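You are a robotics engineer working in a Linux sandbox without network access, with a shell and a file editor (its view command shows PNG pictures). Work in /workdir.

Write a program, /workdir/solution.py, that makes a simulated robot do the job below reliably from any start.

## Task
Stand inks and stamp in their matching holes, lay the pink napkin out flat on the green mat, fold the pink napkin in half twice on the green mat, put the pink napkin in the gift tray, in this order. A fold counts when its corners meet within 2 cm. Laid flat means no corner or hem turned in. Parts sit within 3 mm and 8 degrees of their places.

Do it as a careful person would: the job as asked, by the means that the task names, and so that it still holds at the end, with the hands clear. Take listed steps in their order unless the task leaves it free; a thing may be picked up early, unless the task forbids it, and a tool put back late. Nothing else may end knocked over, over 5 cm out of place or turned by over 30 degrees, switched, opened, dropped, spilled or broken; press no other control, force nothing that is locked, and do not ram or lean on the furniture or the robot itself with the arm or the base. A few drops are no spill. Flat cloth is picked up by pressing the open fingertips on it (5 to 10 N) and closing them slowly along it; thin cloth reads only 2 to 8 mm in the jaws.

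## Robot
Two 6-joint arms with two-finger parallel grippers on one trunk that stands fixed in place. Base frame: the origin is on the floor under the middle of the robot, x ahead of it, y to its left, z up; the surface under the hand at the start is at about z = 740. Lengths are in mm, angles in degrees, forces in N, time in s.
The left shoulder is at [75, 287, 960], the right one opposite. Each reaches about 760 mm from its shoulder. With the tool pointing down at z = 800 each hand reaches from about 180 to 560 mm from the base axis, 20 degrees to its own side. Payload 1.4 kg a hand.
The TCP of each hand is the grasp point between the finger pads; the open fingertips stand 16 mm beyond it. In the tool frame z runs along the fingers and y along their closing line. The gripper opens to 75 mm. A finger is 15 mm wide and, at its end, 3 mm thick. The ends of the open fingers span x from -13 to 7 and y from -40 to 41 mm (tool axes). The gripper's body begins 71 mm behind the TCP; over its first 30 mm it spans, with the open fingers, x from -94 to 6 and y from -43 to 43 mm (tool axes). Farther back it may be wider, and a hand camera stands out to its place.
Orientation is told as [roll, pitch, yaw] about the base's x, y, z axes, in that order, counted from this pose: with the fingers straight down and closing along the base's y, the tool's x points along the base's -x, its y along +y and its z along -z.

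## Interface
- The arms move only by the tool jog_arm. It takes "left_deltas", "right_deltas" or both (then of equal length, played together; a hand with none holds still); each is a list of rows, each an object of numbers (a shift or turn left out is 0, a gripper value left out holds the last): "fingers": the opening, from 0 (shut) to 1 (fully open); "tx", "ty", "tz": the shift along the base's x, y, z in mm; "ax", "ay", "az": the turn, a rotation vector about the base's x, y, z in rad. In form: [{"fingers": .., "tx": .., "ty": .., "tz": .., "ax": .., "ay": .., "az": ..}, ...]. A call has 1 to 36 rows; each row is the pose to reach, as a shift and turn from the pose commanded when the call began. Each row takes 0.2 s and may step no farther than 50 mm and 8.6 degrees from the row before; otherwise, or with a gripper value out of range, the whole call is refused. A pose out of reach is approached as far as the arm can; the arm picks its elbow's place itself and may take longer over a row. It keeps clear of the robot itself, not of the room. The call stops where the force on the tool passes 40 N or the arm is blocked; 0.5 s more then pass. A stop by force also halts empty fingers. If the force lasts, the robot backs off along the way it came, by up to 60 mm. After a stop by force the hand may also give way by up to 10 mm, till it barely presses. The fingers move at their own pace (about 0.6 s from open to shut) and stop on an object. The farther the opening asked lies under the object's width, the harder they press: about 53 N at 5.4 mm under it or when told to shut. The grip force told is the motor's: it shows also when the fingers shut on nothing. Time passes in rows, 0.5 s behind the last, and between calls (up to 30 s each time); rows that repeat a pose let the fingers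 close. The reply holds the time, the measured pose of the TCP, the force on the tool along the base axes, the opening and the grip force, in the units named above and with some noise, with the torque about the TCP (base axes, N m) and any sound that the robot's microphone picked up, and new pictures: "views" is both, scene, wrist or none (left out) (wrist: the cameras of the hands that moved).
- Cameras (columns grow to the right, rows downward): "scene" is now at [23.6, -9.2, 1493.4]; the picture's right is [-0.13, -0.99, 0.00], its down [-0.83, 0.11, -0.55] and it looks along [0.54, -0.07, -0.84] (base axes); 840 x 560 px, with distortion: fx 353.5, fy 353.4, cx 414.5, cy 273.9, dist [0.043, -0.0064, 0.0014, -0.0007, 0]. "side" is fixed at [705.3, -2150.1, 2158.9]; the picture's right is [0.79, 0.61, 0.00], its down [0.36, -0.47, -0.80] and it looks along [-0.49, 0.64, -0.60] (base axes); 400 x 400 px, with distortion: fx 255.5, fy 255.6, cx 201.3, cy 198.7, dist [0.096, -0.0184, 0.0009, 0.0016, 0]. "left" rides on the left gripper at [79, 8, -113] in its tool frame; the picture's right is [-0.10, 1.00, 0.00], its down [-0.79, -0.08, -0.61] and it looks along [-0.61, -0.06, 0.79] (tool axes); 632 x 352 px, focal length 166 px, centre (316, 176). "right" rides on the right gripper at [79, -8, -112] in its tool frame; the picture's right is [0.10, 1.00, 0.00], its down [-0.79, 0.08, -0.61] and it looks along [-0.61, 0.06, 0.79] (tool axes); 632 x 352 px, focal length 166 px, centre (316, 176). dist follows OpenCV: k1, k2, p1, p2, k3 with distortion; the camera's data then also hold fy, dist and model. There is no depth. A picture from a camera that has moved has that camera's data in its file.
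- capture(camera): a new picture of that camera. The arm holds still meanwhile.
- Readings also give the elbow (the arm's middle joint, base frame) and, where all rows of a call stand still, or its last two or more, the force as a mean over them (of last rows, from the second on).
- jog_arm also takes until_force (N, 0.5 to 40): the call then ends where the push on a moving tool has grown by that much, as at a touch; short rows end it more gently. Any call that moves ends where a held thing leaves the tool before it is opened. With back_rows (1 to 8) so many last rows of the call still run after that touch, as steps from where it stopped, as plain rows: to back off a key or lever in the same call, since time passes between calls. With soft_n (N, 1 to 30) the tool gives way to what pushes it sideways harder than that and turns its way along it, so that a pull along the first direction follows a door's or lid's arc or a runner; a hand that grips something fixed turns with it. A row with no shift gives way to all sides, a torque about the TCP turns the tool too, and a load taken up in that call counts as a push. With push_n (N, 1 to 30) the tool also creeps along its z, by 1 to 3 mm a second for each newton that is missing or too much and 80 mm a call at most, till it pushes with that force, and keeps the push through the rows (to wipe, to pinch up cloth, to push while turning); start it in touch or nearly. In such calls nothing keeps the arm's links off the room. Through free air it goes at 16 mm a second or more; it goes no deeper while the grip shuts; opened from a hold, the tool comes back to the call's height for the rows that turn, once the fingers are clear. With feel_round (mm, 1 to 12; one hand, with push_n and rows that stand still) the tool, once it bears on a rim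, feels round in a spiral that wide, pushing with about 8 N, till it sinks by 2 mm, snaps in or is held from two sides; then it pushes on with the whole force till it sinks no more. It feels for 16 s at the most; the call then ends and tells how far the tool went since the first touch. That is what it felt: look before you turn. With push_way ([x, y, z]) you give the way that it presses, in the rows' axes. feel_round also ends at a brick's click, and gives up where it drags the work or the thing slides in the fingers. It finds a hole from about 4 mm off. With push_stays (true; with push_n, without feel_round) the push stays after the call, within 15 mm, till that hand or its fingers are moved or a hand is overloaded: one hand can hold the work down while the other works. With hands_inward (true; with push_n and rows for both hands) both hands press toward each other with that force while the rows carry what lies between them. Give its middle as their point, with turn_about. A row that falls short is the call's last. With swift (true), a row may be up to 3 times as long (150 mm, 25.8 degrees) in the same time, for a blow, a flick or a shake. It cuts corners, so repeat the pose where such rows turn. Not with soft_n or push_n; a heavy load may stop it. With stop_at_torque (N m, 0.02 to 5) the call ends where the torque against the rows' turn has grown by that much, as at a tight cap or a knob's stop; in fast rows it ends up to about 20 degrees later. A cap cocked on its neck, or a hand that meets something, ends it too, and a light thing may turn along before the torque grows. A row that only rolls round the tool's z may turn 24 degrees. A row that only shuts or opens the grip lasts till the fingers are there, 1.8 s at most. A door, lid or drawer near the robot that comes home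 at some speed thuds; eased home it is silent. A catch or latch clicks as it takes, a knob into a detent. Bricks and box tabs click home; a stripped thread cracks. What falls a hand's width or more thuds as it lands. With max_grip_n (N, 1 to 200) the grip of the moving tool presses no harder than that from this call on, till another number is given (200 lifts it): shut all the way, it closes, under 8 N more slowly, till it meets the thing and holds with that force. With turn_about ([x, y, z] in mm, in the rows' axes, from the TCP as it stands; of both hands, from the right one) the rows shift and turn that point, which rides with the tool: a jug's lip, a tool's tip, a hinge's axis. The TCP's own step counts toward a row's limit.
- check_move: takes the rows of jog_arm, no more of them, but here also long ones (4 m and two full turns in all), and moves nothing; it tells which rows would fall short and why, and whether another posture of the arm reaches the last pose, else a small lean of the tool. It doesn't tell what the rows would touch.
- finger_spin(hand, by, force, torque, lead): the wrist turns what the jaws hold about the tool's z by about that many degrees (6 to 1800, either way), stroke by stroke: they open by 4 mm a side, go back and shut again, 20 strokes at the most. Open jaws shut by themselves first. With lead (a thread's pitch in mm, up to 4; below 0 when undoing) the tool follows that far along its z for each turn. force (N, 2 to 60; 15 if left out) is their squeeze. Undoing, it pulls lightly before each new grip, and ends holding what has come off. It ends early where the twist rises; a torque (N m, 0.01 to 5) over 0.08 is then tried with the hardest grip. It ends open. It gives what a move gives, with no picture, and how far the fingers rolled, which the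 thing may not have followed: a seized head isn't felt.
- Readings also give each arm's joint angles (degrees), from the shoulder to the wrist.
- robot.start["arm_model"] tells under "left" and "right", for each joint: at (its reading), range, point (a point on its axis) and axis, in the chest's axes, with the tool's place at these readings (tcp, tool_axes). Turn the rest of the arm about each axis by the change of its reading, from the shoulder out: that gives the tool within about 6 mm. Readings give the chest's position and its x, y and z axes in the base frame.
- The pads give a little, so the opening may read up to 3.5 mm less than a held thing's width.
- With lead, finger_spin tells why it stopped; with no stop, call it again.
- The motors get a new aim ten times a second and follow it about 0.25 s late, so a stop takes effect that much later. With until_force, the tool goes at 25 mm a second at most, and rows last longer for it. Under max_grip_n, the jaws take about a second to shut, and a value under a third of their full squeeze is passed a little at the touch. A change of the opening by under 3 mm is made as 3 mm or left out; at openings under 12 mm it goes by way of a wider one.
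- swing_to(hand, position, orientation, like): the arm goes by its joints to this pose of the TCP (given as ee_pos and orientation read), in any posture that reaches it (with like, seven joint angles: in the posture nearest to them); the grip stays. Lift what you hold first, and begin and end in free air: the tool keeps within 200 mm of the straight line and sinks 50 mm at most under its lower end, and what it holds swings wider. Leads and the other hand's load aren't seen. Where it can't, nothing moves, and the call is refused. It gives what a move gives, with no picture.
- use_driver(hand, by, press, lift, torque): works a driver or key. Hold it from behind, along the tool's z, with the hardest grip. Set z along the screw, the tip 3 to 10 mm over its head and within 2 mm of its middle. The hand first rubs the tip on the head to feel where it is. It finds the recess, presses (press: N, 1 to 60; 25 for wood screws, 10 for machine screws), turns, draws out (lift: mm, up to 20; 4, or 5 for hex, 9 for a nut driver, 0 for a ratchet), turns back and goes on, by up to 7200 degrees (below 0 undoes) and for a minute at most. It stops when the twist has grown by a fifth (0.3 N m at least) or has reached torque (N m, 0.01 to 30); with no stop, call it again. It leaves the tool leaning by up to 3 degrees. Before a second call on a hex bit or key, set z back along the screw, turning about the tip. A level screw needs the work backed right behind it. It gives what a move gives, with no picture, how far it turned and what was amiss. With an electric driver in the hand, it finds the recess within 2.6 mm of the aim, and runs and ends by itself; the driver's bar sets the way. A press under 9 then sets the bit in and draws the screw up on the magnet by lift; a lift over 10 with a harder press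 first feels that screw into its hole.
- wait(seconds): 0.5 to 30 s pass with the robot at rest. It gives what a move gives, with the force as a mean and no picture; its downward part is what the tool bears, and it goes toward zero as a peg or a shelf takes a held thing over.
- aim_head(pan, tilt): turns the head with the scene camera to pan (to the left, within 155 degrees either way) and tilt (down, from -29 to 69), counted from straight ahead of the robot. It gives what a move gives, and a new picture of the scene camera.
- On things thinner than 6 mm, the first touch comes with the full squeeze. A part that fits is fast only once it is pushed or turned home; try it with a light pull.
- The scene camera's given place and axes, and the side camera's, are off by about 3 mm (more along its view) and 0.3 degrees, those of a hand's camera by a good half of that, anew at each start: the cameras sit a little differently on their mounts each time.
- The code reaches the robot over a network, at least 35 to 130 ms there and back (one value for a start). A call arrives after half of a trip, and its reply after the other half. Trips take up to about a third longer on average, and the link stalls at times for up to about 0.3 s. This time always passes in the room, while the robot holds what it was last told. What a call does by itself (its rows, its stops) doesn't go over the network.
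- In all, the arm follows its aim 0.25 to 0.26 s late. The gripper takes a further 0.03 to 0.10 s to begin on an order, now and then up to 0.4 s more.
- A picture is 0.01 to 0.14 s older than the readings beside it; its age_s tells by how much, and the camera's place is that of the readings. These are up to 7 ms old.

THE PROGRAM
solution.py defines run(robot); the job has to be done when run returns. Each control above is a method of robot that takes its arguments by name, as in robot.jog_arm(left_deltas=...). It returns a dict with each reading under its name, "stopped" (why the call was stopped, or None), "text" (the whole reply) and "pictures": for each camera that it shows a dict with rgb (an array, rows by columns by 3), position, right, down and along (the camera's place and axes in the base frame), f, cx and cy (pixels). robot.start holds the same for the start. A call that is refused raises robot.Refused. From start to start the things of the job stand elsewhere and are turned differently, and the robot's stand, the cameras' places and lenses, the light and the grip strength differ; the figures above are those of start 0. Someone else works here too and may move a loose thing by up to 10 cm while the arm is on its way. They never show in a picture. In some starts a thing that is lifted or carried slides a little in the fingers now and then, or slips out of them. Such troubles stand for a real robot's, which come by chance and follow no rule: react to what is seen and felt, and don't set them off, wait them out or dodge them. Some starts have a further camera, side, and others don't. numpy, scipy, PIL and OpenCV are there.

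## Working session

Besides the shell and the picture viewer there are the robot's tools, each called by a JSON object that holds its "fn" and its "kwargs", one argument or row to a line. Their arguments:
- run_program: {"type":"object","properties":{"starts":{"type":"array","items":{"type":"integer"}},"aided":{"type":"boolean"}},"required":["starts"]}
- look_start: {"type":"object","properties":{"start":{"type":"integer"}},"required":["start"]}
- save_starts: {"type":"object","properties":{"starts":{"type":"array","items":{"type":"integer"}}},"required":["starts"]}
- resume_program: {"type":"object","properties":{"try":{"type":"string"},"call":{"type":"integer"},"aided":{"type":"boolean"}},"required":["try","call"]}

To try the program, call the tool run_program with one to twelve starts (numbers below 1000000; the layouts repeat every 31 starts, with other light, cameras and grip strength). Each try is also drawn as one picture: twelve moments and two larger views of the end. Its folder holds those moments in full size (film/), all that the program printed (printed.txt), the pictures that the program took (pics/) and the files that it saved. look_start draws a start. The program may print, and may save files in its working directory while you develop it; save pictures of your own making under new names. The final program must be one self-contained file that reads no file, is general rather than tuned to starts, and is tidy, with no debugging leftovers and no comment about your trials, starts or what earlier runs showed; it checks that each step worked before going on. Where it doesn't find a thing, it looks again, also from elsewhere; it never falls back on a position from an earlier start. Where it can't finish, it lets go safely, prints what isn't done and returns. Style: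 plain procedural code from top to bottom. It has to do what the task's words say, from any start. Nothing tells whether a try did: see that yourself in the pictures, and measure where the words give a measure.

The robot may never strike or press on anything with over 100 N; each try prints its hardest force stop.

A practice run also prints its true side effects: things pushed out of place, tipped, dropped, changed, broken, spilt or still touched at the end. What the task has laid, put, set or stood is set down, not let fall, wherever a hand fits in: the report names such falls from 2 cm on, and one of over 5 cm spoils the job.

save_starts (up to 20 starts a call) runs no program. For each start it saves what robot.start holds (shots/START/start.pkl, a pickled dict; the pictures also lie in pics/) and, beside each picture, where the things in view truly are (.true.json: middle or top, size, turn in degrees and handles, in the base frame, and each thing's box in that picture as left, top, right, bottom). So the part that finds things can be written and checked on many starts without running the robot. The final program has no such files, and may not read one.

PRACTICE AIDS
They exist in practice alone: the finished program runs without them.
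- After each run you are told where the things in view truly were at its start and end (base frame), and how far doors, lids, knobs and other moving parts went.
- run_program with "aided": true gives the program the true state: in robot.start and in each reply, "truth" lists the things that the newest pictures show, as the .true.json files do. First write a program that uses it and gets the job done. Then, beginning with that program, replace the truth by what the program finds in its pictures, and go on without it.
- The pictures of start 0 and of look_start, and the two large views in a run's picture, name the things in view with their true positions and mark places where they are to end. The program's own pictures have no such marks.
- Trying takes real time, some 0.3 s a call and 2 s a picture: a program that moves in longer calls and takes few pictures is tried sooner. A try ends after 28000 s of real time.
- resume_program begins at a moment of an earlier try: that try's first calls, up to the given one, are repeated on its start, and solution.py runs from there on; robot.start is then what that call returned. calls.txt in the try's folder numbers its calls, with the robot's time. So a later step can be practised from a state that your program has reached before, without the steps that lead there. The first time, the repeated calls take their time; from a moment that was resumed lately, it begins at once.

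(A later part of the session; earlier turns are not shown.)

```bash
cd /workdir; cat dev/p1_base.py
```

```text
"""Stands the inks and the stamp in the gift tray, lays the napkin flat, folds it twice and puts it in the tray.

Lengths are in mm and angles in radians unless a name or a comment says degrees.  A pose is (position, rotation
matrix).  S is the dict that holds the robot, its last reply and all that has been measured so far.
"""
import itertools

import cv2
import numpy as np
from scipy.ndimage import gaussian_filter1d, map_coordinates, maximum_filter1d
from scipy.optimize import least_squares
from scipy.spatial.transform import Rotation

# ---------------------------------------------------------------- the arms

SIDES = {'left': 1, 'right': -1}
DOWN = np.diag([-1.0, 1.0, -1.0])
UP = np.array([0.0, 0.0, 1.0])
JOINT_POINTS = np.array([[60, 0, 919], [80, 0, 960], [80, 0, 1224], [325, 0, 1284], [325, 0, 1210], [325, 0, 1210.0]])
JOINT_AXES = np.array([[0, 0, 1], [0, 1, 0], [0, 1, 0], [0, 1, 0], [1, 0, 0], [0, 0, 1.0]])
HOME_TCP = np.array([281, 0, 1043.7])
JOINT_LOW = np.radians([-140, -80, -68, -172, -80, -112])
JOINT_HIGH = np.radians([140, 110, 80, -5, 80, 112])
BACKLASH = np.radians([0.17, 0.05, 0.02, 0.02, 0.12, 0.07])
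STIFFNESS = np.array([80, 80, 80, 10, 10, 10.0])
JOINT_LAG = np.array([0, 0, 0, 0.45, 0.45, 0.45])
TIP = 16.0


def rot(vector):
    return cv2.Rodrigues(np.asarray(vector, float))[0]


def rotvec(R):
    return Rotation.from_matrix(R).as_rotvec()


def unit(v):
    return np.asarray(v, float) / (np.linalg.norm(v, axis=-1, keepdims=True) + 1e-12)


def heading(v):
    return np.degrees(np.arctan2(v[1], v[0]))


def toward(degrees):
    return np.array([np.cos(np.radians(degrees)), np.sin(np.radians(degrees))])


def wrap(degrees, period=360):
    return (degrees + period / 2) % period - period / 2


def at(xy, z):
    return np.array([xy[0], xy[1], z], float)


def grid(*ranges):
    return np.array(list(itertools.product(*ranges)), float)


def tool(yaw=0.0, lean=0.0, roll=0.0):
    """Fingers down, the hand facing yaw, the fingers leaning ahead by lean and to the left by roll (degrees)."""
    yaw, lean, roll = np.radians([yaw, lean, roll])
    return rot([0, 0, yaw]) @ rot([roll, 0, 0]) @ rot([0, -lean, 0]) @ DOWN


def arm_base(side):
    return np.array([60.0, 300.0 * SIDES[side]])


def forward(side, q):
    R, t = np.eye(3), np.array([0.0, 300.0 * SIDES[side], 0.0])
    for point, axis, angle in zip(JOINT_POINTS, JOINT_AXES, q):
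        turn = rot(axis * angle)
        t, R = R @ (point - turn @ point) + t, R @ turn
    return R @ HOME_TCP + t, R @ DOWN


def inverse(side, p, R):
    """Joint angles for a pose; the arm is taken as stretched where the pose is too far."""
    wrist = p + R @ [-44, 0, -166.3] - at(arm_base(side), 960)
    pan = np.arctan2(wrist[1], wrist[0])
    M = rot([0, 0, -pan]) @ R @ DOWN
    pitch, tilt, spin = np.arctan2(M[0, 2], M[2, 2]), -np.arcsin(np.clip(M[1, 2], -1, 1)), np.arctan2(M[1, 0], M[1, 1])
    r, z = np.hypot(wrist[0], wrist[1]) - 20 + 74 * np.sin(pitch), wrist[2] + 74 * np.cos(pitch)
    upper, fore, span = 264.0, np.hypot(245, 60), np.hypot(r, z)
    shoulder = np.arctan2(r, z) - np.arccos(np.clip((upper ** 2 + span ** 2 - fore ** 2) / (2 * upper * span), -1, 1))
    slope = np.arctan2(r - upper * np.sin(shoulder), z - upper * np.cos(shoulder)) - np.arctan2(245, 60)
    return np.array([pan, shoulder, slope - shoulder, pitch - slope, tilt, spin])


def read_pose(reply, side):
    R = Rotation.from_euler('xyz', reply[side + '_orientation'], degrees=True).as_matrix() @ DOWN
    return np.array(reply[side + '_ee_pos'], float), R


def true_pose(side, model, q):
    """Where the tool is at these joint readings; model holds joint offsets (degrees), base shift, camera errors."""
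    p, R = forward(side, q + np.radians(model[:6]))
    return p + model[6:9], R


def joints_for(S, side, p, R):
    model = S['model'][side]
    return inverse(side, p - model[6:9], R) - np.radians(model[:6])


def margin(S, side, p, R):
    """Degrees that the joints have left to their limits at a pose; below 0 it is out of reach."""
    q = joints_for(S, side, p, R)
    return np.degrees(min((q - JOINT_LOW).min(), (JOINT_HIGH - q).min()))


def joints_read(S, side):
    return inverse(side, *read_pose(S['reply'], side))


def joints_now(S, side):
    q = joints_read(S, side)
    return q - BACKLASH * np.tanh((S['command'][side] - q) / 0.003)


def hand(S, side):
    return true_pose(side, S['model'][side], joints_now(S, side))


def friction(q):
    """By how much each joint's command has to lead it before it moves."""
    reach = 264 * np.sin(q[1]) + 130
    return np.radians([0.25, 0.35 + 0.0042 * max(reach, 60), 1.0, 0.7, 0.85, 0.75])


# ---------------------------------------------------------------- moving

class Trouble(Exception):
    """The job cannot be carried on."""


def send(S, plans, fingers=None, **options):
    """Plays rows of commanded joint angles, one list for each side, and keeps track of the command."""
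    count = len(next(iter(plans.values())))
    for first in range(0, count, 36):
        rows = {}
        for side, plan in plans.items():
            p0, R0 = forward(side, S['command'][side])
            rows[side + '_deltas'] = []
            for k in range(first, min(first + 36, count)):
                p, R = forward(side, plan[k])
                row = dict(zip(('tx', 'ty', 'tz', 'ax', 'ay', 'az'), map(float, np.r_[p - p0, rotvec(R @ R0.T)])))
                if fingers and side in fingers:
                    openings = np.atleast_1d(fingers[side])
                    row['fingers'] = float(np.clip(openings[min(k, len(openings) - 1)] / 75, 0, 1))
                rows[side + '_deltas'].append(row)
        if first + 36 < count:
            S['reply'] = S['robot'].jog_arm(**rows, **dict(options, views='none'))
        else:
            S['reply'] = S['robot'].jog_arm(**rows, **dict({'views': 'none'}, **options))
        for side, plan in plans.items():
            S['command'][side] = plan[min(first + 36, count) - 1]
        if S['reply']['stopped']:
            print('stopped:', S['reply']['stopped'])
            for side in plans:
                S['command'][side] = joints_read(S, side)
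                S['aim'][side] = hand(S, side)
            return False
        if 'out of reach' in S['reply']['text']:
            for side in plans:
                start_afresh(S, side)
            return False
    return True


def start_afresh(S, side):
    """Makes the command known again, after the robot has changed it by itself, by swinging to where the hand is."""
    reply = S['reply']
    S['command'][side] = joints_read(S, side)
    try:
        S['reply'] = S['robot'].swing_to(hand=side, position=list(reply[side + '_ee_pos']), like=list(reply[side + '_joint angles']),
                                         orientation=list(reply[side + '_orientation']))
    except S['robot'].Refused as refusal:
        print('refused:', refusal)
    S['aim'][side] = hand(S, side)


def between(a, b, share):
    return a[0] + (b[0] - a[0]) * share, rot(rotvec(b[1] @ a[1].T) * share) @ a[1]


def move(S, paths, step=38.0, turn=6.5, hold=0, fingers=None, **options):
    """Leads the hands through lists of true poses, with the joints' friction allowed for.  False if stopped."""
    paths = {side: [S['aim'][side]] + (path if isinstance(path, list) else [path]) for side, path in paths.items()}
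    poses = {side: [] for side in paths}
    for k in range(len(next(iter(paths.values()))) - 1):
        need = max(max(np.linalg.norm(path[k + 1][0] - path[k][0]) / step,
                       np.degrees(np.linalg.norm(rotvec(path[k + 1][1] @ path[k][1].T))) / turn) for path in paths.values())
        count = max(1, int(np.ceil(need - 1e-6)))
        for side, path in paths.items():
            poses[side] += [between(path[k], path[k + 1], (i + 1) / count) for i in range(count)]
    plans = {}
    for side, path in paths.items():
        last = joints_read(S, side)
        lead = S['command'][side] - last
        plans[side] = []
        angles = [np.clip(joints_for(S, side, *pose), JOINT_LOW, JOINT_HIGH) for pose in poses[side]]
        for q, after in zip(angles, angles[1:] + angles[-1:]):
            limit = friction(q)
            lead = np.clip(lead + np.clip(5 * (q - last), -0.7 * limit, 0.7 * limit), -limit, limit)
            plans[side].append(q + lead + JOINT_LAG * (after - q))
            last = q
        plans[side] += plans[side][-1:] * hold
        S['aim'][side] = path[-1]
    return send(S, in_small_steps(S, plans), fingers, **options)


def in_small_steps(S, plans):
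    """Splits any row that is longer than the robot accepts."""
    def too_long(side, rows):
        poses = [forward(side, q) for q in rows]
        return any(np.linalg.norm(p1 - p0) > 48.5 or np.degrees(np.linalg.norm(rotvec(R1 @ R0.T))) > 8.3
                   for (p0, R0), (p1, R1) in zip(poses, poses[1:]))

    result = {side: [S['command'][side]] for side in plans}
    for k in range(len(next(iter(plans.values())))):
        count = 2
        while any(too_long(side, np.linspace(result[side][-1], plan[k], count)) for side, plan in plans.items()):
            count += 1
        for side, plan in plans.items():
            result[side] += list(np.linspace(result[side][-1], plan[k], count)[1:])
    return {side: rows[1:] for side, rows in result.items()}


def miss(S, side):
    """How far the fingertips are from where they are meant to be."""
    (p, R), (p_aim, R_aim) = hand(S, side), S['aim'][side]
    return p + TIP * R[:, 2] - p_aim - TIP * R_aim[:, 2]


def settle(S, sides, within=1.5, tries=4):
    """Works off what friction has left between the hands and their aims, the slant of the closing line included."""
    for _ in range(tries):
        plans = {}
        for side in sides:
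            slant = np.degrees(hand(S, side)[1][2, 1] - S['aim'][side][1][2, 1])
            if max(np.linalg.norm(miss(S, side)), 4 * abs(slant)) > within:
                goal, q = joints_for(S, side, *S['aim'][side]), joints_read(S, side)
                error = goal - joints_now(S, side)
                way, lead = np.sign(error), S['command'][side] - q
                wanted = q + error + way * np.clip(way * lead, 0.65 * friction(q), friction(q) + np.radians(1.5))
                plans[side] = [np.where(np.abs(error) > np.radians(0.08), wanted, S['command'][side])] * 2
        if not plans or not send(S, in_small_steps(S, plans)):
            break


def tips_at(point, R):
    """The pose that puts the fingertips at a point."""
    return np.asarray(point, float) - TIP * R[:, 2], R


def reaching(S, side, point, yaw=None, lean=10, spare=10, roll=0):
    """Yaw and lean, as near to the wished ones as reach allows, for the fingertips at a point; None if too far."""
    bearing = heading(point[:2] - arm_base(side))
    yaw = bearing if yaw is None else bearing + wrap(yaw - bearing)
    options = [(extra + 45 * share * abs(yaw - bearing) / 30, yaw + share * (bearing - yaw), lean + extra)
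               for share in np.linspace(0, 1, 6) for extra in range(0, 90 - int(lean), 3)]
    for _, turned, leaned in sorted(options):
        if margin(S, side, *tips_at(point, tool(turned, leaned, roll))) > spare:
            return turned, leaned
    return None


def grip(S, openings, rows=3, **options):
    """Moves the fingers to these openings (mm) with the arms at rest."""
    return send(S, {side: [S['command'][side]] * rows for side in openings}, openings, **options)


def width(S, side):
    return S['reply'][side + '_width']


def parked(side):
    return np.array([270.0, 300.0 if side == 'left' else -400.0, 1130.0]), tool(0 if side == 'left' else -25, 35)


def park(S, sides=tuple(SIDES), **options):
    return move(S, {side: parked(side) for side in sides}, step=44, **options)


# ---------------------------------------------------------------- cameras

def camera_axes(pic):
    u, _, v = np.linalg.svd(np.array([pic['right'], pic['down'], pic['along']], float).T)
    return u @ v


def placed(pic, p, R):
    return dict(pic, position=np.asarray(p, float), right=R[:, 0], down=R[:, 1], along=R[:, 2])


def nudged(pic, x):
    return placed(pic, pic['position'] + x[:3], rot(np.radians(x[3:6])) @ camera_axes(pic))


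def project(pic, points):
    c = (np.asarray(points, float) - pic['position']) @ np.array([pic['right'], pic['down'], pic['along']], float).T
    depth = np.maximum(c[..., 2], 1e-3)
    x, y = c[..., 0] / depth, c[..., 1] / depth
    if 'dist' in pic:
        k1, k2, p1, p2, k3 = pic['dist']
        r2 = np.minimum(x * x + y * y, 3.0)
        k = 1 + r2 * (k1 + r2 * (k2 + r2 * k3))
        x, y = x * k + 2 * p1 * x * y + p2 * (r2 + 2 * x * x), y * k + p1 * (r2 + 2 * y * y) + 2 * p2 * x * y
    return np.stack([x * pic['f'] + pic['cx'], y * pic.get('fy', pic['f']) + pic['cy']], -1)


def rays(pic, pixels):
    K = np.array([[pic['f'], 0, pic['cx']], [0, pic.get('fy', pic['f']), pic['cy']], [0, 0, 1]])
    flat = np.asarray(pixels, float).reshape(-1, 1, 2)
    flat = cv2.undistortPoints(flat, K, np.array(pic.get('dist', np.zeros(5)), float)).reshape(-1, 2)
    return np.c_[flat, np.ones(len(flat))] @ camera_axes(pic).T


def on_plane(pic, pixels, z):
    d = rays(pic, pixels)
    return pic['position'] + d * ((z - pic['position'][2]) / np.minimum(d[:, 2], -1e-3))[:, None]


def in_picture(pic, pixels, border=2):
    height, breadth = pic['rgb'].shape[:2]
    return ((pixels >= border) & (pixels <= [breadth - 1 - border, height - 1 - border])).all(-1)


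def sample(image, pixels):
    """The image's values at any array of pixel positions."""
    flat = np.asarray(pixels, float).reshape(-1, 2)
    layers = image[..., None] if image.ndim == 2 else image
    values = np.stack([map_coordinates(layers[..., c], flat.T[::-1], output=np.float32, order=1, mode='nearest')
                       for c in range(layers.shape[2])], -1)
    return values.reshape(np.shape(pixels)[:-1] + image.shape[2:])


def mounted(pic, mount, side, model, q):
    """A hand camera's picture with the place that the arm's model gives it."""
    p, R = true_pose(side, model, q)
    return placed(pic, p + R @ (mount[0] + model[9:12]), R @ rot(np.radians(model[12:15])) @ mount[1])


def hand_picture(S, side):
    """A new picture of a hand's camera, placed where that camera truly is."""
    S['reply'] = S['robot'].jog_arm(**{side + '_deltas': [{}]}, views='wrist')
    pic = S['reply']['pictures'][side]
    p, R = read_pose(S['reply'], side)
    S['mount'][side] = R.T @ (np.array(pic['position'], float) - p), R.T @ camera_axes(pic)
    return dict(mounted(pic, S['mount'][side], side, S['model'][side], joints_now(S, side)), side=side,
                white=S['white'].get(side))


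def head_picture(S):
    pic = S['robot'].capture(camera='scene')['pictures']['scene']
    return nudged(dict(pic, position=np.array(pic['position'], float), white=S['white'].get('head')), S['head error'])


# ---------------------------------------------------------------- the mat, and calibrating on its grid

TABLE_Z = 740.0
MAT_Z = 742.0
MAT_SIZE = np.array([380.0, 420.0])
GRID_SHARE = 0.9434


def to_frame(frame, points):
    """Points in a flat frame (x, y, turn)."""
    c, s = np.cos(frame[2]), np.sin(frame[2])
    return (np.asarray(points, float)[..., :2] - frame[:2]) @ np.array([[c, -s], [s, c]])


def from_frame(frame, points, z):
    c, s = np.cos(frame[2]), np.sin(frame[2])
    xy = np.asarray(points, float) @ np.array([[c, s], [-s, c]]) + frame[:2]
    return np.concatenate([xy, np.broadcast_to(z, xy.shape[:-1])[..., None]], -1)


def smooth(pic, sigma=1.0):
    return cv2.GaussianBlur(pic['rgb'].astype(np.float32), (0, 0), sigma)


def square(size):
    return np.ones((size, size), np.uint8)


def mat_mask(pic):
    red, green, blue = np.moveaxis(smooth(pic), -1, 0)
    mask = (((green - red) / (green + red + 20) > 0.09) & (green > 0.95 * blue)).astype(np.uint8)
    mask = cv2.morphologyEx(cv2.morphologyEx(mask, cv2.MORPH_CLOSE, square(5)), cv2.MORPH_OPEN, square(5))
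    count, labels, stats, _ = cv2.connectedComponentsWithStats(mask)
    if count < 2:
        return mask
    return np.isin(labels, 1 + np.flatnonzero(stats[1:, 4] > 0.1 * stats[1:, 4].max())).astype(np.uint8)


def mat_rim(pic, mask):
    """Pixels where the mat borders on the bare table."""
    outlines = cv2.findContours(mask, cv2.RETR_EXTERNAL, cv2.CHAIN_APPROX_NONE)[0]
    if not outlines:
        return np.zeros((0, 2))
    rim = np.vstack([outline[:, 0] for outline in outlines]).astype(float)
    rim = rim[in_picture(pic, rim, 5)][::2]
    soft = cv2.GaussianBlur(mask.astype(np.float32), (0, 0), 2)
    inward = sample(np.dstack([cv2.Sobel(soft, -1, 1, 0), cv2.Sobel(soft, -1, 0, 1)]), rim)
    inward /= np.linalg.norm(inward, axis=1)[:, None] + 1e-6
    image = smooth(pic)
    greenness = (image[..., 1] - image[..., 0]) / (image[..., 1] + image[..., 0] + 20)
    sharp = sample(greenness, rim + 2.5 * inward) - sample(greenness, rim - 2.5 * inward) > 0.12
    red, green, blue = sample(image, rim - 4 * inward).T
    bare = (green > 0.95 * np.median(image[..., 1][mask > 0])) & (red + blue < 2.14 * green) & (blue > 0.64 * red)
    return rim[sharp & bare]


def off_rim(mat, points):
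    return (np.abs(to_frame(mat, points)) - MAT_SIZE / 2).max(-1)


def softened(errors, scale):
    return np.sign(errors) * scale * np.sqrt(np.log1p((errors / scale) ** 2))


def grid_marks(pic, mat, mask, reach):
    """Points of the mat's grid lines, the pixels where those lines show, and the lines' normals in the picture."""
    lines = np.linspace(-0.5, 0.5, 17) * GRID_SHARE
    middles = (lines[1:] + lines[:-1]) / 2
    a, b = [v.ravel() for v in np.meshgrid(lines, np.r_[middles - 0.01, middles + 0.01])]
    marks, across = np.r_[np.c_[a, b], np.c_[b, a]] * MAT_SIZE, np.repeat(np.eye(2), len(a), 0)
    offsets = np.arange(-11, 11.01, 0.5)
    scans = project(pic, from_frame(mat, marks[:, None] + across[:, None] * offsets[:, None], MAT_Z))
    along = project(pic, from_frame(mat, marks + across[:, ::-1], MAT_Z)) - scans[:, 22]
    normals = along[:, ::-1] * [-1, 1] / (np.linalg.norm(along, axis=1)[:, None] + 1e-9)
    usable = in_picture(pic, scans).all(1) & (np.abs(((scans[:, 24] - scans[:, 22]) * normals).sum(1)) > 0.25)
    marks, scans, normals = marks[usable], scans[usable], normals[usable]
    light = smooth(pic, 0.7)[..., :2].sum(2)
    profiles = map_coordinates(light - cv2.GaussianBlur(light, (0, 0), 1.8), [scans[..., 1], scans[..., 0]], order=3)
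    n, i = np.arange(len(marks)), np.argmax(np.where(np.abs(offsets) <= reach, profiles, -99), 1).clip(1, 43)
    before, peak, after = profiles[n, i - 1], profiles[n, i], profiles[n, i + 1]
    shift = np.clip(0.5 * (before - after) / np.minimum(before - 2 * peak + after, -1e-6), -1, 1)
    found = scans[n, i] + shift[:, None] * (scans[n, i + 1] - scans[n, i - 1]) / 2
    good = (peak > 2.5) & (peak >= before) & (peak >= after) & (sample(cv2.erode(mask, square(5)), found) > 0.5)
    return marks[good], found[good], normals[good]


def find_mat(pic):
    """The mat's frame and the head camera's small error, or None."""
    mask = mat_mask(pic)
    rim_pixels = mat_rim(pic, mask)
    if len(rim_pixels) < 60:
        return None
    rim = on_plane(pic, rim_pixels, MAT_Z)
    inside = on_plane(pic, np.argwhere(mask)[::7, ::-1], MAT_Z)[:, :2].astype(np.float32)
    middle, _, turn = cv2.minAreaRect(inside)
    best = None
    for quarter in (0, 90):
        mat = np.r_[middle, np.radians(wrap(turn + quarter, 180))]
        for scale in (10, 2):
            mat = least_squares(lambda m: softened(off_rim(m, rim), scale), mat, x_scale=[1, 1, 0.01]).x
        x = np.r_[np.zeros(6), mat]
        for reach, scale in ((10, 2), (6, 0.6), (3, 0.3)):
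            marks, found, normals = grid_marks(nudged(pic, x), x[6:], mask, reach)
            fit = least_squares(lambda v: np.r_[softened(((project(nudged(pic, v), from_frame(v[6:], marks, MAT_Z))
                                                           - found) * normals).sum(1), scale),
                                                v[:6] / [3, 3, 4, 0.3, 0.3, 0.3] * 0.4], x, x_scale='jac')
            x = fit.x
        score = np.sum(np.abs(fit.fun[:-6]) < 0.35)
        on_rim = np.mean(np.abs(off_rim(x[6:], on_plane(nudged(pic, x), rim_pixels, MAT_Z))) < 8)
        if score > max(150, 0.7 * len(marks)) and on_rim > 0.75 and (best is None or score > best[0]):
            best = score, x[6:], x[:6]
    return best and best[1:]


def place_by_mat(pic, mat, rough):
    """The picture with its camera placed by the mat's grid, or None.  rough: the rim is matched first."""
    mask = mat_mask(pic)
    rim = mat_rim(pic, mask)
    if rough:
        rim = rim[np.abs(off_rim(mat, on_plane(pic, rim, MAT_Z))) < 80] if len(rim) else rim
        if len(rim) < 40:
            return None
        weight = 250 / np.linalg.norm(on_plane(pic, rim, MAT_Z) - pic['position'], axis=1)
        x = np.zeros(6)
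        for scale in (20, 6, 2):
            x = least_squares(lambda v: np.r_[0.3 * softened(off_rim(mat, on_plane(nudged(pic, v), rim, MAT_Z)) * weight,
                                                             scale), v / [4, 4, 4, 2.5, 2.5, 2.5]], x).x
        pic = nudged(pic, x)
    for reach, scale in ((10, 2), (8, 1), (5, 0.4), (3, 0.3))[0 if rough else 2:]:
        marks, found, normals = grid_marks(pic, mat, mask, reach)
        if len(marks) < 150:
            return None
        points = from_frame(mat, marks, MAT_Z)
        fit = least_squares(lambda v: np.r_[((project(nudged(pic, v), points) - found) * normals).sum(1), v * 0.03],
                            np.zeros(6), loss='cauchy', f_scale=scale)
        pic = nudged(pic, fit.x)
    if np.mean(np.abs(fit.fun[:-6]) < 0.5) < 0.85:
        return None
    if rough and np.mean(np.abs(off_rim(mat, on_plane(pic, rim, MAT_Z))) > 12) > 0.15:
        return None
    return pic


def table_white(pic, mat):
    """The colour in which this camera shows the white table round the mat."""
    points = from_frame(mat, grid(np.arange(-220, 300, 15), np.arange(-400, 400, 15)), TABLE_Z)
    pixels = project(pic, points[off_rim(mat, points) > 15])
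    colours = sample(smooth(pic), pixels[in_picture(pic, pixels)])
    colours = colours[(colours.min(1) > 0.62 * colours.max(1)) & (colours.max(1) < 252)]
    if len(colours) < 10:
        return np.full(3, 200, np.float32)
    return np.median(colours[colours[:, 1] > 0.7 * np.percentile(colours[:, 1], 80)], 0)


def learn_from(S, side, pic, rough=False):
    """Improves the arm's model by a hand picture that shows the mat.  False if the grid was not found."""
    seen = place_by_mat(pic, S['mat'], rough)
    if seen is None:
        return False
    S['sightings'][side].append((joints_now(S, side), seen['position'], camera_axes(seen)))
    mount = S['mount'][side]

    def errors(model):
        parts = [model / np.r_[0.6, 1, 1.2, 3, 3, 3, 12, 12, 8, 1.5, 1.5, 2.5, 0.25, 0.25, 0.25] * 0.6]
        for q, position, axes in S['sightings'][side][-24:]:
            guess = mounted({}, mount, side, model, q)
            turn = rotvec(camera_axes(guess) @ axes.T)
            shift = guess['position'] - position + np.cross(turn, -axes @ mount[1].T @ mount[0])
            parts.append(softened(np.r_[shift, 5 * np.degrees(turn)], 8 if rough else 2))
        return np.concatenate(parts)

    goal = joints_for(S, side, *S['aim'][side])
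    S['model'][side] = least_squares(errors, S['model'][side]).x
    S['aim'][side] = true_pose(side, S['model'][side], goal)
    return True


def calibrate(S, side):
    """Shows the mat to a hand's camera from several sides and fits the arm's model to it."""
    sign, whites = SIDES[side], []
    views = [(20, 70, 930, 0, 5, 0), (110, 0, 900, 45, 28, 0), (30, -60, 880, -15, 15, 0), (-40, 40, 850, -55, 0, 8),
             (-60, 130, 840, 20, 0, -10), (120, 130, 850, -30, 30, 0), (0, 0, 960, 0, 10, 0), (50, 100, 900, 30, 15, 0)]
    for count, (ahead, aside, z, turn, lean, roll) in enumerate(views):
        if count >= 6 and len(S['sightings'][side]) >= 5:
            break
        p = np.array([S['mat'][0] + ahead, np.clip(S['mat'][1] + sign * aside, -150, 150), z])
        p[1] = sign * max(sign * p[1], -70)
        bearing = heading(p[:2] - arm_base(side))
        for extra in range(0, 40, 4):
            R = tool(bearing, lean + extra, sign * roll) @ rot([0, 0, np.radians(sign * turn + bearing / 2)])
            if margin(S, side, p, R) > 8:
                break
            p[:2] -= 8 * toward(bearing)
        move(S, {side: (p, R)}, step=44, hold=1, fingers={side: 75})
        pic = hand_picture(S, side)
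        learn_from(S, side, pic, rough=True)
        whites.append(table_white(pic, S['mat']))
    S['white'][side] = np.median(whites, 0)
    if len(S['sightings'][side]) < 3:
        raise Trouble(f'the {side} hand camera does not find the grid of the mat')


def begin(robot):
    S = {'robot': robot, 'reply': robot.start, 'head error': np.zeros(6), 'mount': {}, 'white': {}, 'dice': np.random.default_rng(0),
         'model': {side: np.zeros(15) for side in SIDES}, 'sightings': {side: [] for side in SIDES}}
    S['command'] = {side: joints_read(S, side) for side in SIDES}
    S['aim'] = {side: hand(S, side) for side in SIDES}
    return S


def get_ready(S):
    """Clears the head's view, finds the mat and calibrates both arms on it."""
    park(S)
    for pan, tilt in ((0, 58), (0, 52), (10, 60), (-10, 60)):
        S['reply'] = S['robot'].aim_head(pan=pan, tilt=tilt)
        pic = S['reply']['pictures']['scene']
        found = find_mat(dict(pic, position=np.array(pic['position'], float)))
        if found:
            break
    else:
        raise Trouble('the green mat is not in view')
    S['mat'], S['head error'] = found
    S['white']['head'] = table_white(pic, S['mat'])
    for side in SIDES:
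        calibrate(S, side)
        park(S, [side])
```

```bash
cd /workdir; ls -t dev/exp*.py | head -14; grep -l -i "corner" dev/exp2[5-9].py dev/exp3*.py; for k in 27 28 29 30 32 33; do echo "--- $k"; cut -c1-260 dev/exp$k.py; done
```

```text
dev/exp34.py
dev/exp33.py
dev/exp30.py
dev/exp32.py
dev/exp31.py
dev/exp29.py
dev/exp28.py
dev/exp24.py
dev/exp27.py
dev/exp26.py
dev/exp25.py
dev/explib.py
dev/exp23.py
dev/exp22.py
dev/exp25.py
dev/exp26.py
dev/exp27.py
dev/exp29.py
dev/exp3.py
dev/exp31.py
dev/exp34.py
--- 27
def run(robot):
    S=restore(robot);rng=np.random.default_rng(VARIANT[0])
    try:
        line=look_at_napkin(S);C0=corners(S)
        for off,(force,mode,inset,opening) in zip((-104,104,-52,52,0),VARIANT[1]):
            C=corners(S)
            spot=np.array([C0[:,0].mean()-2+inset,C[:,1].mean()+off+rng.uniform(-4,4)])
            b={'right':(spot,0,stance(S,'right',spot,0,opening)[1])}
            come_down(S,b,opening);press(S,b,force);f=S['reply']['right_force'][2];before=nap()
            if mode=='rows': ok=grip(S,{'right':np.linspace(opening,0,8)[1:]},rows=7,max_grip_n=200)
            if mode=='fast': ok=grip(S,{'right':0},rows=1,max_grip_n=200)
            if mode=='slow': ok=grip(S,{'right':0},rows=1,max_grip_n=7.5)
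            d=(nap()-before)[:,1];w=width(S,'right');press(S,b,force)
            grip(S,{'right':np.linspace(0,opening,6)[1:]},rows=6,max_grip_n=200);move(S,over(b,40),step=14,hold=1)
            say('PINCH',off,force,mode,inset,opening,'f',f,ok,'w',w,'top',d[2]-d[1],'bottom',d[3]-d[0],'slip',d[0]-d[1],d[2]-d[3],'after',(nap()-before)[:,1])
        shown(S,'end')
    except Exception: print(traceback.format_exc())
    print(' \n'*1100)
--- 28
def run(robot):
    S=restore(robot)
    def T(tag): say(tag,{k:v for k,v in DEV['truth']['gift tray'].items() if k not in('name','box','size')},[DEV['truth'][NAMES[c]]['foot_top_z'][0] for c in HOLES],[DEV['truth'][NAMES[c]]['tilt'] for c in HOLES],DEV['truth']['gift tray_top']['top'],S['reply']
    try:
        for u,v,shift,turn in ((-103,-45,(0,110),20),(103,-45,(0,-110),-20),(103,-20,(0,60),0)):
            look_for_tray(S);T('before')
            spot=from_frame(S['tray'],[u,v],0)[:2];bearing=heading(spot-arm_base('left'));yaw=bearing+wrap(np.degrees(S['tray'][2])+90-bearing,180)
            goal=S['tray']+np.r_[shift,np.radians(turn)];end=from_frame(goal,[u,v],0)[:2]
            moved=dict(S,tray=S['tray']+[2000,0,0]);c=[stance(moved,'left',spot,yaw,22),stance(dict(moved,feet={}),'left',end,yaw+turn,22)];say(spot,yaw,c);lean=max(c[0][1],c[1][1])
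            R=tool(yaw,lean);R2=tool(yaw+turn,lean)
            travel(S,'left',tips_at(at(spot,RIM_Z+15),R),hold=1,fingers={'left':22});settle(S,['left'],2,3)
            move(S,{'left':tips_at(at(spot,RIM_Z-16),R)},step=10,hold=1);settle(S,['left'],2.5,2)
            grip(S,{'left':[14,7,0,0]},rows=4);T('gripped %.1f'%width(S,'left'))
            for z in (-8,0,10):
                move(S,{'left':tips_at(at(spot,RIM_Z+z),R)},step=5,hold=2);settle(S,['left'],2.5,2);T('lift %d'%(z+16))
            keep(S,head_picture(S),'lifted')
            move(S,{'left':tips_at(at(end,RIM_Z+10),R2)},step=8,turn=2,hold=2);settle(S,['left'],3,2);T('moved');keep(S,head_picture(S),'moved')
            move(S,{'left':tips_at(at(end,RIM_Z-18),R2)},step=5,hold=2);let_go(S,'left',22);T('down');look_for_tray(S);say('error',(S['tray']-goal)*[1,1,57.3])
    except Exception: print(traceback.format_exc())
    print(' \n'*1100)
--- 29
def run(robot):
    S=restore(robot);S['F']=dict(dict(trail=10,inside=30),**VARIANT)
    try:
        line=look_at_napkin(S,z=CLOTH_Z+6);say(gaps())
        ok=put_in_tray(S,line);say('laid',ok,gaps(),to_frame(S['last'],nap()).astype(int).tolist());keep(S,head_picture(S),'laid')
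        release(S,opening=26,height=10);line=shown(S,'tray');say(to_frame(S['last'],nap()).astype(int).tolist(),to_frame(S['last'],four_corners(line)).astype(int).tolist(),within_floor(S,line).min());checkpoint(S,'in')
        move_tray(S,S['tray home'],loaded=True);shown(S,'home')
    except Exception: print(traceback.format_exc())
    print(' \n'*1100)
--- 30
def grab(S,edge,side,aside,lean,inside=30,out=10,roll=0,force=4,follow=1,rows=6,dz=2,then=None):
    turn=-90*SIDES[side];opening=inside+out;up=opening/2*np.sin(np.radians(roll));half=opening/2*np.cos(np.radians(roll))
    bite=lambda a:{side:(from_frame(edge,[a,aside],0)[:2],np.degrees(edge[2])+turn,lean,-np.sign(turn)*roll)}
    pr=lambda s:pressing(S,side,over(bite(half-out+follow*half*s),dz+up*(1-s))[side],force)
    come_down(S,bite(half-out),opening,up+15);a=nap()
    move(S,{side:[over(bite(half-out),dz+up)[side],pr(0)]},step=10,hold=2);f=S['reply'][side+'_force'];p0=to_frame(edge,tips(S,side));p,R=hand(S,side);z0=(p+TIP*R[:,2]-MAT_Z)[2]
    keep(S,hand_picture(S,side),'grabbed')
    if not move(S,{side:[pr(s) for s in np.linspace(0,1,rows+1)[1:]]},hold=2,fingers={side:np.linspace(opening,0,rows+1)[1:]}): grip(S,{side:0})
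    p,R=hand(S,side);p1=to_frame(edge,tips(S,side))
    say(side,'f',f,S['reply'][side+'_force'],'w',width(S,side),'tips',p0,z0.round(1),p1,(p+TIP*R[:,2]-MAT_Z)[2].round(1),'shift',(to_frame(edge,nap())-to_frame(edge,a)).T.round().tolist())
    keep(S,hand_picture(S,side),'grabbed')
    hold=aside,turn,then or lean,roll
    move(S,strung(S,edge,p1[0],10,{side:hold}),hold=1)
    return p1[0],hold
def cycle(S,V):
    line=look_at_napkin(S,z=CLOTH_Z+6);edge=fold_edge(line);say('==',V);say('before',to_frame(edge,nap()).T.round().tolist(),gaps().max())
    got={side:grab(S,edge,side,**V[side[0]]) for side in V.get('order',('left','right'))}
    x=np.mean([g[0] for g in got.values()]);holds={s:g[1] for s,g in got.items()}
    later={s:(h[0],h[1],V.get('leans',(32,20))[s=='right'],V.get('trail',30)) for s,h in holds.items()}
    sweep(S,[strung(S,edge,a,h,holds) for a,h in ((x,25),(90,120))]+[strung(S,edge,240,190,later)],step=24,hold=3)
    say('hang',to_frame(edge,nap()).T.round().tolist(),932-nap()[:,2],[width(S,s) for s in SIDES])
    lay_doubled(S,np.r_[from_frame(edge,[45,0],0)[:2],edge[2]],later,((220,187),(130,137),(30,31),(0,14)))
    release(S,opening=26,height=14);S['tag']='after';line=look_at_napkin(S,z=CLOTH_Z+6);say('AFTER',to_frame(fold_edge(line),nap()).T.round().tolist(),gaps().max())
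def run(robot):
    S=restore(robot);S['F']=dict(trail=10)
    try:
        for V in VARIANT:
            cycle(S,V)
            if gaps().max()>35: break
    except Exception: print(traceback.format_exc())
    print(' \n'*1100)
--- 32
def scoop(S,edge,side,aside,lean,roll=55,w=30,depth=28,force=1.5,step=5):
    turn=-90*SIDES[side];c,s=np.cos(np.radians(roll)),np.sin(np.radians(roll))
    bite=lambda a,w:{side:(from_frame(edge,[a+w/2*c,aside],0)[:2],np.degrees(edge[2])+turn,lean,-np.sign(turn)*roll)}
    pose=lambda a,w,z=0:over(bite(a,w),(w/2+3)*s+z+7*np.sin(np.radians(lean))*c)[side]
    pr=lambda a,w:pressing(S,side,pose(a,w),force)
    say(side,'margin',margin(S,side,*pose(-18,w)),'room',room(S,side,pose(-18,w),hand_points(w)),room(S,side,pose(depth,0),hand_points(0)))
    come_down(S,bite(-18,w),w,(w/2+3)*s+10);a=nap()
    move(S,{side:[pose(-18,w),pr(-18,w)]},step=10,hold=2);f=S['reply'][side+'_force']
    move(S,{side:pr(depth,w)},step=step,hold=2);p,R=hand(S,side)
    say(side,'f',f,S['reply'][side+'_force'],'lower tip',to_frame(edge,tips(S,side))-[w/2*c,0],((p+TIP*R[:,2]-MAT_Z)[2]-(w/2+3)*s).round(1),'shift',(to_frame(edge,nap())-to_frame(edge,a)).T.round().tolist())
    keep(S,hand_picture(S,side),'under');keep(S,head_picture(S),'under')
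    ws=np.linspace(w,0,6)[1:]
    if not move(S,{side:[pose(depth,x,1) for x in ws]},hold=2,fingers={side:ws}): grip(S,{side:0})
    say(side,'w',width(S,side),'shift',(to_frame(edge,nap())-to_frame(edge,a)).T.round().tolist())
    return aside,turn,lean,roll
def cycle(S,V):
    line=look_at_napkin(S,z=CLOTH_Z+6);edge=fold_edge(line);say('==',V);say('before',to_frame(edge,nap()).T.round().tolist(),gaps().max())
    holds={}
    for side in V.get('order',('right','left')):
        holds[side]=scoop(S,edge,side,**V[side[0]])
        if V.get('h1'): move(S,strung(S,edge,28,V['h1'],{side:holds[side]}),step=8,hold=1)
    later={s:h[:3]+(V.get('trail',30),) for s,h in holds.items()}
    sweep(S,[strung(S,edge,a,h,holds) for a,h in ((28,10),(28,30),(90,120))]+[strung(S,edge,220,190,later)],step=24,hold=3)
    say('hang',to_frame(edge,nap()).T.round().tolist(),932-nap()[:,2],[width(S,s) for s in SIDES])
    lay_doubled(S,np.r_[from_frame(edge,[25,0],0)[:2],edge[2]],later,((220,187),(130,137),(30,31),(0,14)))
    release(S,opening=26,height=14);S['tag']='after';line=look_at_napkin(S,z=CLOTH_Z+6);say('AFTER',to_frame(fold_edge(line),nap()).T.round().tolist(),gaps().max())
def run(robot):
    S=restore(robot);S['F']=dict(trail=10)
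    try:
        for V in VARIANT:
            cycle(S,V)
            if gaps().max()>40: break
    except Exception: print(traceback.format_exc())
    print(' \n'*1100)
--- 33
def grab(S,edge,side,aside,lean,inside=30,out=10,roll=0,force=4,follow=1,rows=6,dz=2,then=None):
    turn=-90*SIDES[side];opening=inside+out;up=opening/2*np.sin(np.radians(roll));half=opening/2*np.cos(np.radians(roll))
    bite=lambda a:{side:(from_frame(edge,[a,aside],0)[:2],np.degrees(edge[2])+turn,lean,-np.sign(turn)*roll)}
    pr=lambda s:pressing(S,side,over(bite(half-out+follow*half*s),dz+up*(1-s))[side],force)
    come_down(S,bite(half-out),opening,up+15);a=nap()
    move(S,{side:[over(bite(half-out),dz+up)[side],pr(0)]},step=10,hold=2);f=S['reply'][side+'_force'];p0=to_frame(edge,tips(S,side));p,R=hand(S,side);z0=(p+TIP*R[:,2]-MAT_Z)[2]
    keep(S,hand_picture(S,side),'grabbed')
    if not move(S,{side:[pr(s) for s in np.linspace(0,1,rows+1)[1:]]},hold=2,fingers={side:np.linspace(opening,0,rows+1)[1:]}): grip(S,{side:0})
    p,R=hand(S,side);p1=to_frame(edge,tips(S,side))
    say(side,'f',f,S['reply'][side+'_force'],'w',width(S,side),'tips',p0,z0.round(1),p1,(p+TIP*R[:,2]-MAT_Z)[2].round(1),'shift',(to_frame(edge,nap())-to_frame(edge,a)).T.round().tolist())
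    keep(S,hand_picture(S,side),'grabbed')
    hold=aside,turn,then or lean,roll
    move(S,strung(S,edge,p1[0],10,{side:hold}),hold=1)
    return p1[0],hold
def cycle(S,V):
    line=look_at_napkin(S,z=CLOTH_Z+6);edge=fold_edge(line);say('==',V);say('before',to_frame(edge,nap()).T.round().tolist(),gaps().max())
    x,hold=grab(S,edge,'left',0,6,**V['g'])
    P=lambda a,h,t:strung(S,edge,a,h,{'left':hold[:3]+(t,)})['left']
    for path in V['paths']:
        move(S,{'left':[P(*p) for p in path]},step=V.get('step',20),hold=3)
        say('at',path[-1],to_frame(edge,nap()).T.round().tolist(),nap()[:,2]-742,width(S,'left'),gaps().max())
        if path is V['paths'][0]: keep(S,hand_picture(S,'left'),'grabbed');
    release(S,['left'],opening=26,height=10);S['tag']='after';line=look_at_napkin(S,z=CLOTH_Z+6);say('AFTER',to_frame(fold_edge(line),nap()).T.round().tolist(),gaps().max())
def run(robot):
    S=restore(robot);S['F']=dict(trail=10)
    try:
        for V in VARIANT:
            cycle(S,V)
            if gaps().max()>35: break
    except Exception: print(traceback.format_exc())
    print(' \n'*1100)
```

```bash
cd /workdir; cat dev/p3_parts.py | sed -n 1,150p; cat dev/tv.py dev/g.sh dev/bv.sh dev/mock.py
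```

```text
# ---------------------------------------------------------------- keeping clear of things

WALL_FROM_MAT = 545.0
TRUNK_X = 165.0
TRUNK_Z = 842.0
CAMERA = np.array([79.0, 0.0, -112.0])


def hand_points(opening):
    """Points on the fingers, the gripper's body and the camera, in the tool's axes."""
    points = [(7 - share * (20 + 0.8 * (TIP - z)), way * (opening / 2 + outer * thick), z)
              for z, thick in ((16, 3), (6, 7), (-4, 11), (-14, 15), (-26, 21), (-40, 30), (-55, 38))
              for share in (0, 0.33, 0.67, 1) for way in (-1, 1) for outer in (0, 1)]
    return np.vstack([points, grid([-94, -70, -45, -20, 6], [-43, -20, 0, 20, 43], [-71]),
                      grid([62, 85, 108], [-26, 0, 26], [-95, -140])])


def off_tray(S, points):
    """How far points are from the tray, seen from above."""
    return np.linalg.norm(np.maximum(np.abs(to_frame(S['tray'], points)) - TRAY_HALF, 0), axis=-1)


def within_floor(S, points):
    """How far points are inside the walls round the tray's free floor, seen from above."""
    return (FLOOR_HALF - np.abs(to_frame(S['tray'], points) - FLOOR_MIDDLE)).min(-1)


def room(S, side, pose, points, spared=None):
    """How far these points of the hand, and the arm, keep from the table, wall, trunk, tray and standing things."""
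    p, R = pose
    body, points = points[:, 2] < -60, points @ R.T + p
    pan, shoulder, elbow, wrist = joints_for(S, side, p, R)[:4]
    link = rot([0, 0, pan]) @ rot([0, shoulder + elbow + wrist, 0])
    motors = p + R @ [-44, 0, -166] + np.array([[105, 0, 0], [0, 0, 74], [0, 0, -50]]) @ link.T
    gaps = [points[body, 2].min() - MAT_Z,
            S['mat'][1] + WALL_FROM_MAT - max(points[:, 1].max(), motors[:, 1].max() + 45),
            np.maximum(points[:, 0] - TRUNK_X, points[:, 2] - TRUNK_Z).min(),
            (np.linalg.norm(points[:, :2] - arm_base(side), axis=1) - np.interp(points[:, 2], (920, 960), (62, 90))).min(),
            np.max([off_tray(S, points), within_floor(S, points), points[:, 2] - RIM_Z + 6], 0).min()]
    posts = [(*foot[:2], 13, foot[2] + 40) for colour, foot in S['feet'].items() if colour != spared]
    posts += [(*foot[:2], 11.5, foot[2] + 58) for colour, foot in S['feet'].items() if colour != spared]
    for x, y, radius, top in posts + S['heap']:
        gaps.append(np.maximum(np.hypot(points[:, 0] - x, points[:, 1] - y) - radius, points[:, 2] - top).min())
    return min(gaps)


def best_grasp(S, side, colour, foot, leans, grips, picking):
    """The cheapest (cost, yaw, lean, grip) for holding a part that stands at foot.  For picking it has to be in sight."""
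    bearing = heading(foot[:2] - arm_base(side))
    best = (np.inf, None, None, None)
    for height, size in grips:
        points = hand_points(size + (20 if picking else 8))
        for turn, lean in grid(np.arange(-90, 91, 10), leans):
            cost = abs(turn) / 12 + abs(lean - 12) / 5 + (height - 28) / 2 + 4 * S['setbacks'][colour] * S['dice'].random()
            if cost < best[0]:
                R = tool(bearing + turn, lean)
                low, high = tips_at(foot + UP * height, R), tips_at(foot + UP * (height + 70), R)
                spare = min(margin(S, side, *low), margin(S, side, *high))
                if spare > 3:
                    gap = min(room(S, side, low, points, colour), room(S, side, high, points, colour))
                    cost += 0.6 * max(14 - spare, 0) + 0.8 * max(10 - gap, 0) + 5 * max(3 - gap, 0)
                    for p in (low[0], high[0])[:2 * picking]:
                        sight = np.linspace(CAMERA, R.T @ (foot - p), 20)[:-2]
                        cost += 1.5 * np.clip(8 - room(S, side, (p, R), sight, colour), 0, 12)
                    best = min(best, (cost, bearing + turn, lean, (height, size)), key=lambda entry: entry[0])
    return best


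def round_the_base(side, start, goal):
    """Poses from start to goal on a way that keeps off the arm's own base."""
    way = []
    for share in np.linspace(0, 1, 2 + int(np.linalg.norm(goal[0] - start[0]) / 80))[1:]:
        p, R = between(start, goal, share)
        outward = p[:2] - arm_base(side)
        least = min(300, np.linalg.norm(start[0][:2] - arm_base(side)) + 500 * share,
                    np.linalg.norm(goal[0][:2] - arm_base(side)) + 500 * (1 - share))
        way.append((at(arm_base(side) + unit(outward) * max(np.linalg.norm(outward), least), p[2]), R))
    return way


def travel(S, side, goal, clear=870.0, **options):
    """Takes an empty hand up, across and down to a pose, its fingertips at least this high on the way."""
    start = S['aim'][side]
    first, last = [(at(p, max(p[2], clear - TIP * R[2, 2])), R) for p, R in (start, goal)]
    way = [first] if start[0][2] < first[0][2] - 5 else []
    if first[0][2] > last[0][2] + 120:
        first = at(0.3 * start[0] + 0.7 * goal[0], last[0][2] + 70), between(start, goal, 0.7)[1]
        way.append(first)
    return move(S, {side: way + round_the_base(side, first, last) + [goal]}, step=42, **options)


def withdraw(S, sides=tuple(SIDES)):
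    """Lifts the hands straight up and parks them."""
    paths = {}
    for side in sides:
        p, R = S['aim'][side]
        if np.linalg.norm(p - parked(side)[0]) > 10:
            paths[side] = [(at(p, max(p[2], 880)), R), parked(side)]
    if paths and not move(S, paths, step=44, hold=1):
        park(S, sides)


# ---------------------------------------------------------------- standing the inks and the stamp in their holes

def hole_place(S, colour):
    return from_frame(S['tray'], HOLES[colour], FLOOR_Z)


def look_for_tray(S):
    """Finds the tray, turning the head if need be, and gives the picture."""
    withdraw(S)
    for pan in (None, 20, -20, 0):
        if pan is not None:
            S['robot'].aim_head(pan=pan, tilt=56)
        pic = head_picture(S)
        tray = find_tray(pic, S['mat'][:2] + [-200, 40], S['mat'][:2] + [250, 500])
        if tray is not None:
            S['tray'] = tray
            S['feet'] = {colour: hole_place(S, colour) for colour in S['placed']}
            return pic
    raise Trouble('the gift tray is not in view')


def note_parts(S, pic):
    """Notes where the picture shows those parts standing whose places are not known."""
    middle = S['mat'][:2]
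    for colour in PARTS:
        if colour not in S['feet']:
            found = [foot for score, foot in standing_parts(pic, colour, middle + [-240, -620], middle + [330, 300])
                     if score > 0.15 and off_tray(S, foot) > 10
                     and sum(np.linalg.norm(foot - wrong) < 15 for wrong in S['not found at'][colour]) < 3]
            if found:
                S['feet'][colour] = found[0]


def survey(S):
    """Looks for the tray, the parts and the napkin's heap with the head camera."""
    before = S.get('tray')
    pic = look_for_tray(S)
    keep(S, pic, 'survey')  #DEV
    if before is None or np.linalg.norm(S['tray'][:2] - before[:2]) > 35:
        S['tray home'] = S['tray']
    near, believed = grid(np.arange(-3, 4), np.arange(-3, 4), [0]), S['placed']
    S['placed'] = [colour for colour, shape in PARTS.items()
                   if part_scores(pic, likeness(pic, colour), shape, hole_place(S, colour) + near, np.tile(UP, (len(near), 1))).max()
                   > (0.22 if colour in believed else 0.36)]
    S['feet'] = {colour: hole_place(S, colour) for colour in S['placed']}
    note_parts(S, pic)
# tv.py out cols size scale files...
exec(open('/workdir/dev/lib.py').read())
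r=[topview(f,int(sys.argv[3]),float(sys.argv[4])) for f in sys.argv[5:]]
montage(sys.argv[1],[a[0] for a in r],int(sys.argv[2]),[a[2] for a in r])
cd /workdir; d=$(ls -d runs/*_start* | tail -1); date; sh dev/log.sh "" 200| grep -v ' open '; python3 dev/pk.py /tmp/b.png 4 1.3 200,60,440,260 $(ls $d/p*_grabbed.pkl | head -4); python3 dev/tv.py /tmp/c.png 4 310 0.8 $d/p*head_after.pkl;python3 dev/st.py /tmp/b.png /tmp/c.png
# bv.sh exp ck variant
python3 /workdir/dev/build.py $1 $2 && echo "VARIANT=$3" >> /workdir/solution.py
# mock.py checkpoint.pkl head pictures...  : runs solution.py on a perfect robot that shows these pictures in turn
import sys,pickle,base64,zlib,os,numpy as np
src=open('/workdir/solution.py').read();G={};exec(compile(src,'solution.py','exec'),G)
ck=open(sys.argv[1],'rb').read();G['RESUME']=base64.b64encode(zlib.compress(ck)).decode();S0=pickle.loads(ck)[0]
pics=[pickle.load(open(f,'rb'))[0] for f in sys.argv[2:]];os.chdir('/tmp/x')
Rot=G['Rotation'];DOWN=G['DOWN']
class Mock:
    Refused=ValueError
    def __init__(s):
        s.pose={k:G['forward'](k,S0['command'][k]) for k in ('left','right')};s.w=dict(left=75,right=75);s.t=0;s.start=s.reply()
    def reply(s):
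        r={'t':s.t,'stopped':None,'text':'t: 0','pictures':{k:s.pic(k) for k in s.pose}}
        for k,(p,R) in s.pose.items():
            r[k+'_ee_pos']=list(p);r[k+'_orientation']=list(Rot.from_matrix(R@DOWN).as_euler('xyz',degrees=True));r[k+'_width']=s.w[k];r[k+'_force']=[0,0,0];r[k+'_joint angles']=[0]*7
        return r
    def pic(s,k):
        p,R=s.pose[k];A=R@np.array([[0,1,0],[-.79,0,-.61],[-.61,0,.79]]).T
        return dict(rgb=np.zeros((352,632,3),np.uint8),position=p+R@[79,0,-112],right=A[:,0],down=A[:,1],along=A[:,2],f=166,cx=316,cy=176)
    def jog_arm(s,**k):
        for side in s.pose:
            rows=k.get(side+'_deltas')
            if not rows: continue
            p0,R0=last=s.pose[side];assert len(rows)<=36
            for r in rows:
                p=p0+[r.get(a,0) for a in('tx','ty','tz')];R=G['rot']([r.get(a,0) for a in('ax','ay','az')])@R0
                assert np.linalg.norm(p-last[0])<=50 and np.degrees(np.linalg.norm(G['rotvec'](R@last[1].T)))<=8.6
                last=p,R
                if 'fingers' in r: s.w[side]=max(75*r['fingers'],1.5)
            s.pose[side]=last;n=len(rows)
            if os.environ.get('V'): print('   ',side,n,(p+16*R[:,2]).round(),np.degrees(G['inverse'](side,p,R)).round(),s.w[side])
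        s.t+=0.2*n+0.6;return s.reply()
    def wait(s,**k): return s.reply()
    def aim_head(s,**k): return s.capture()
    def capture(s,**k):
        r=s.reply();r['pictures']={'scene':G['nudged'](pics.pop(0) if len(pics)>1 else pics[0],-S0['head error'])};return r
G['run'](Mock())
```

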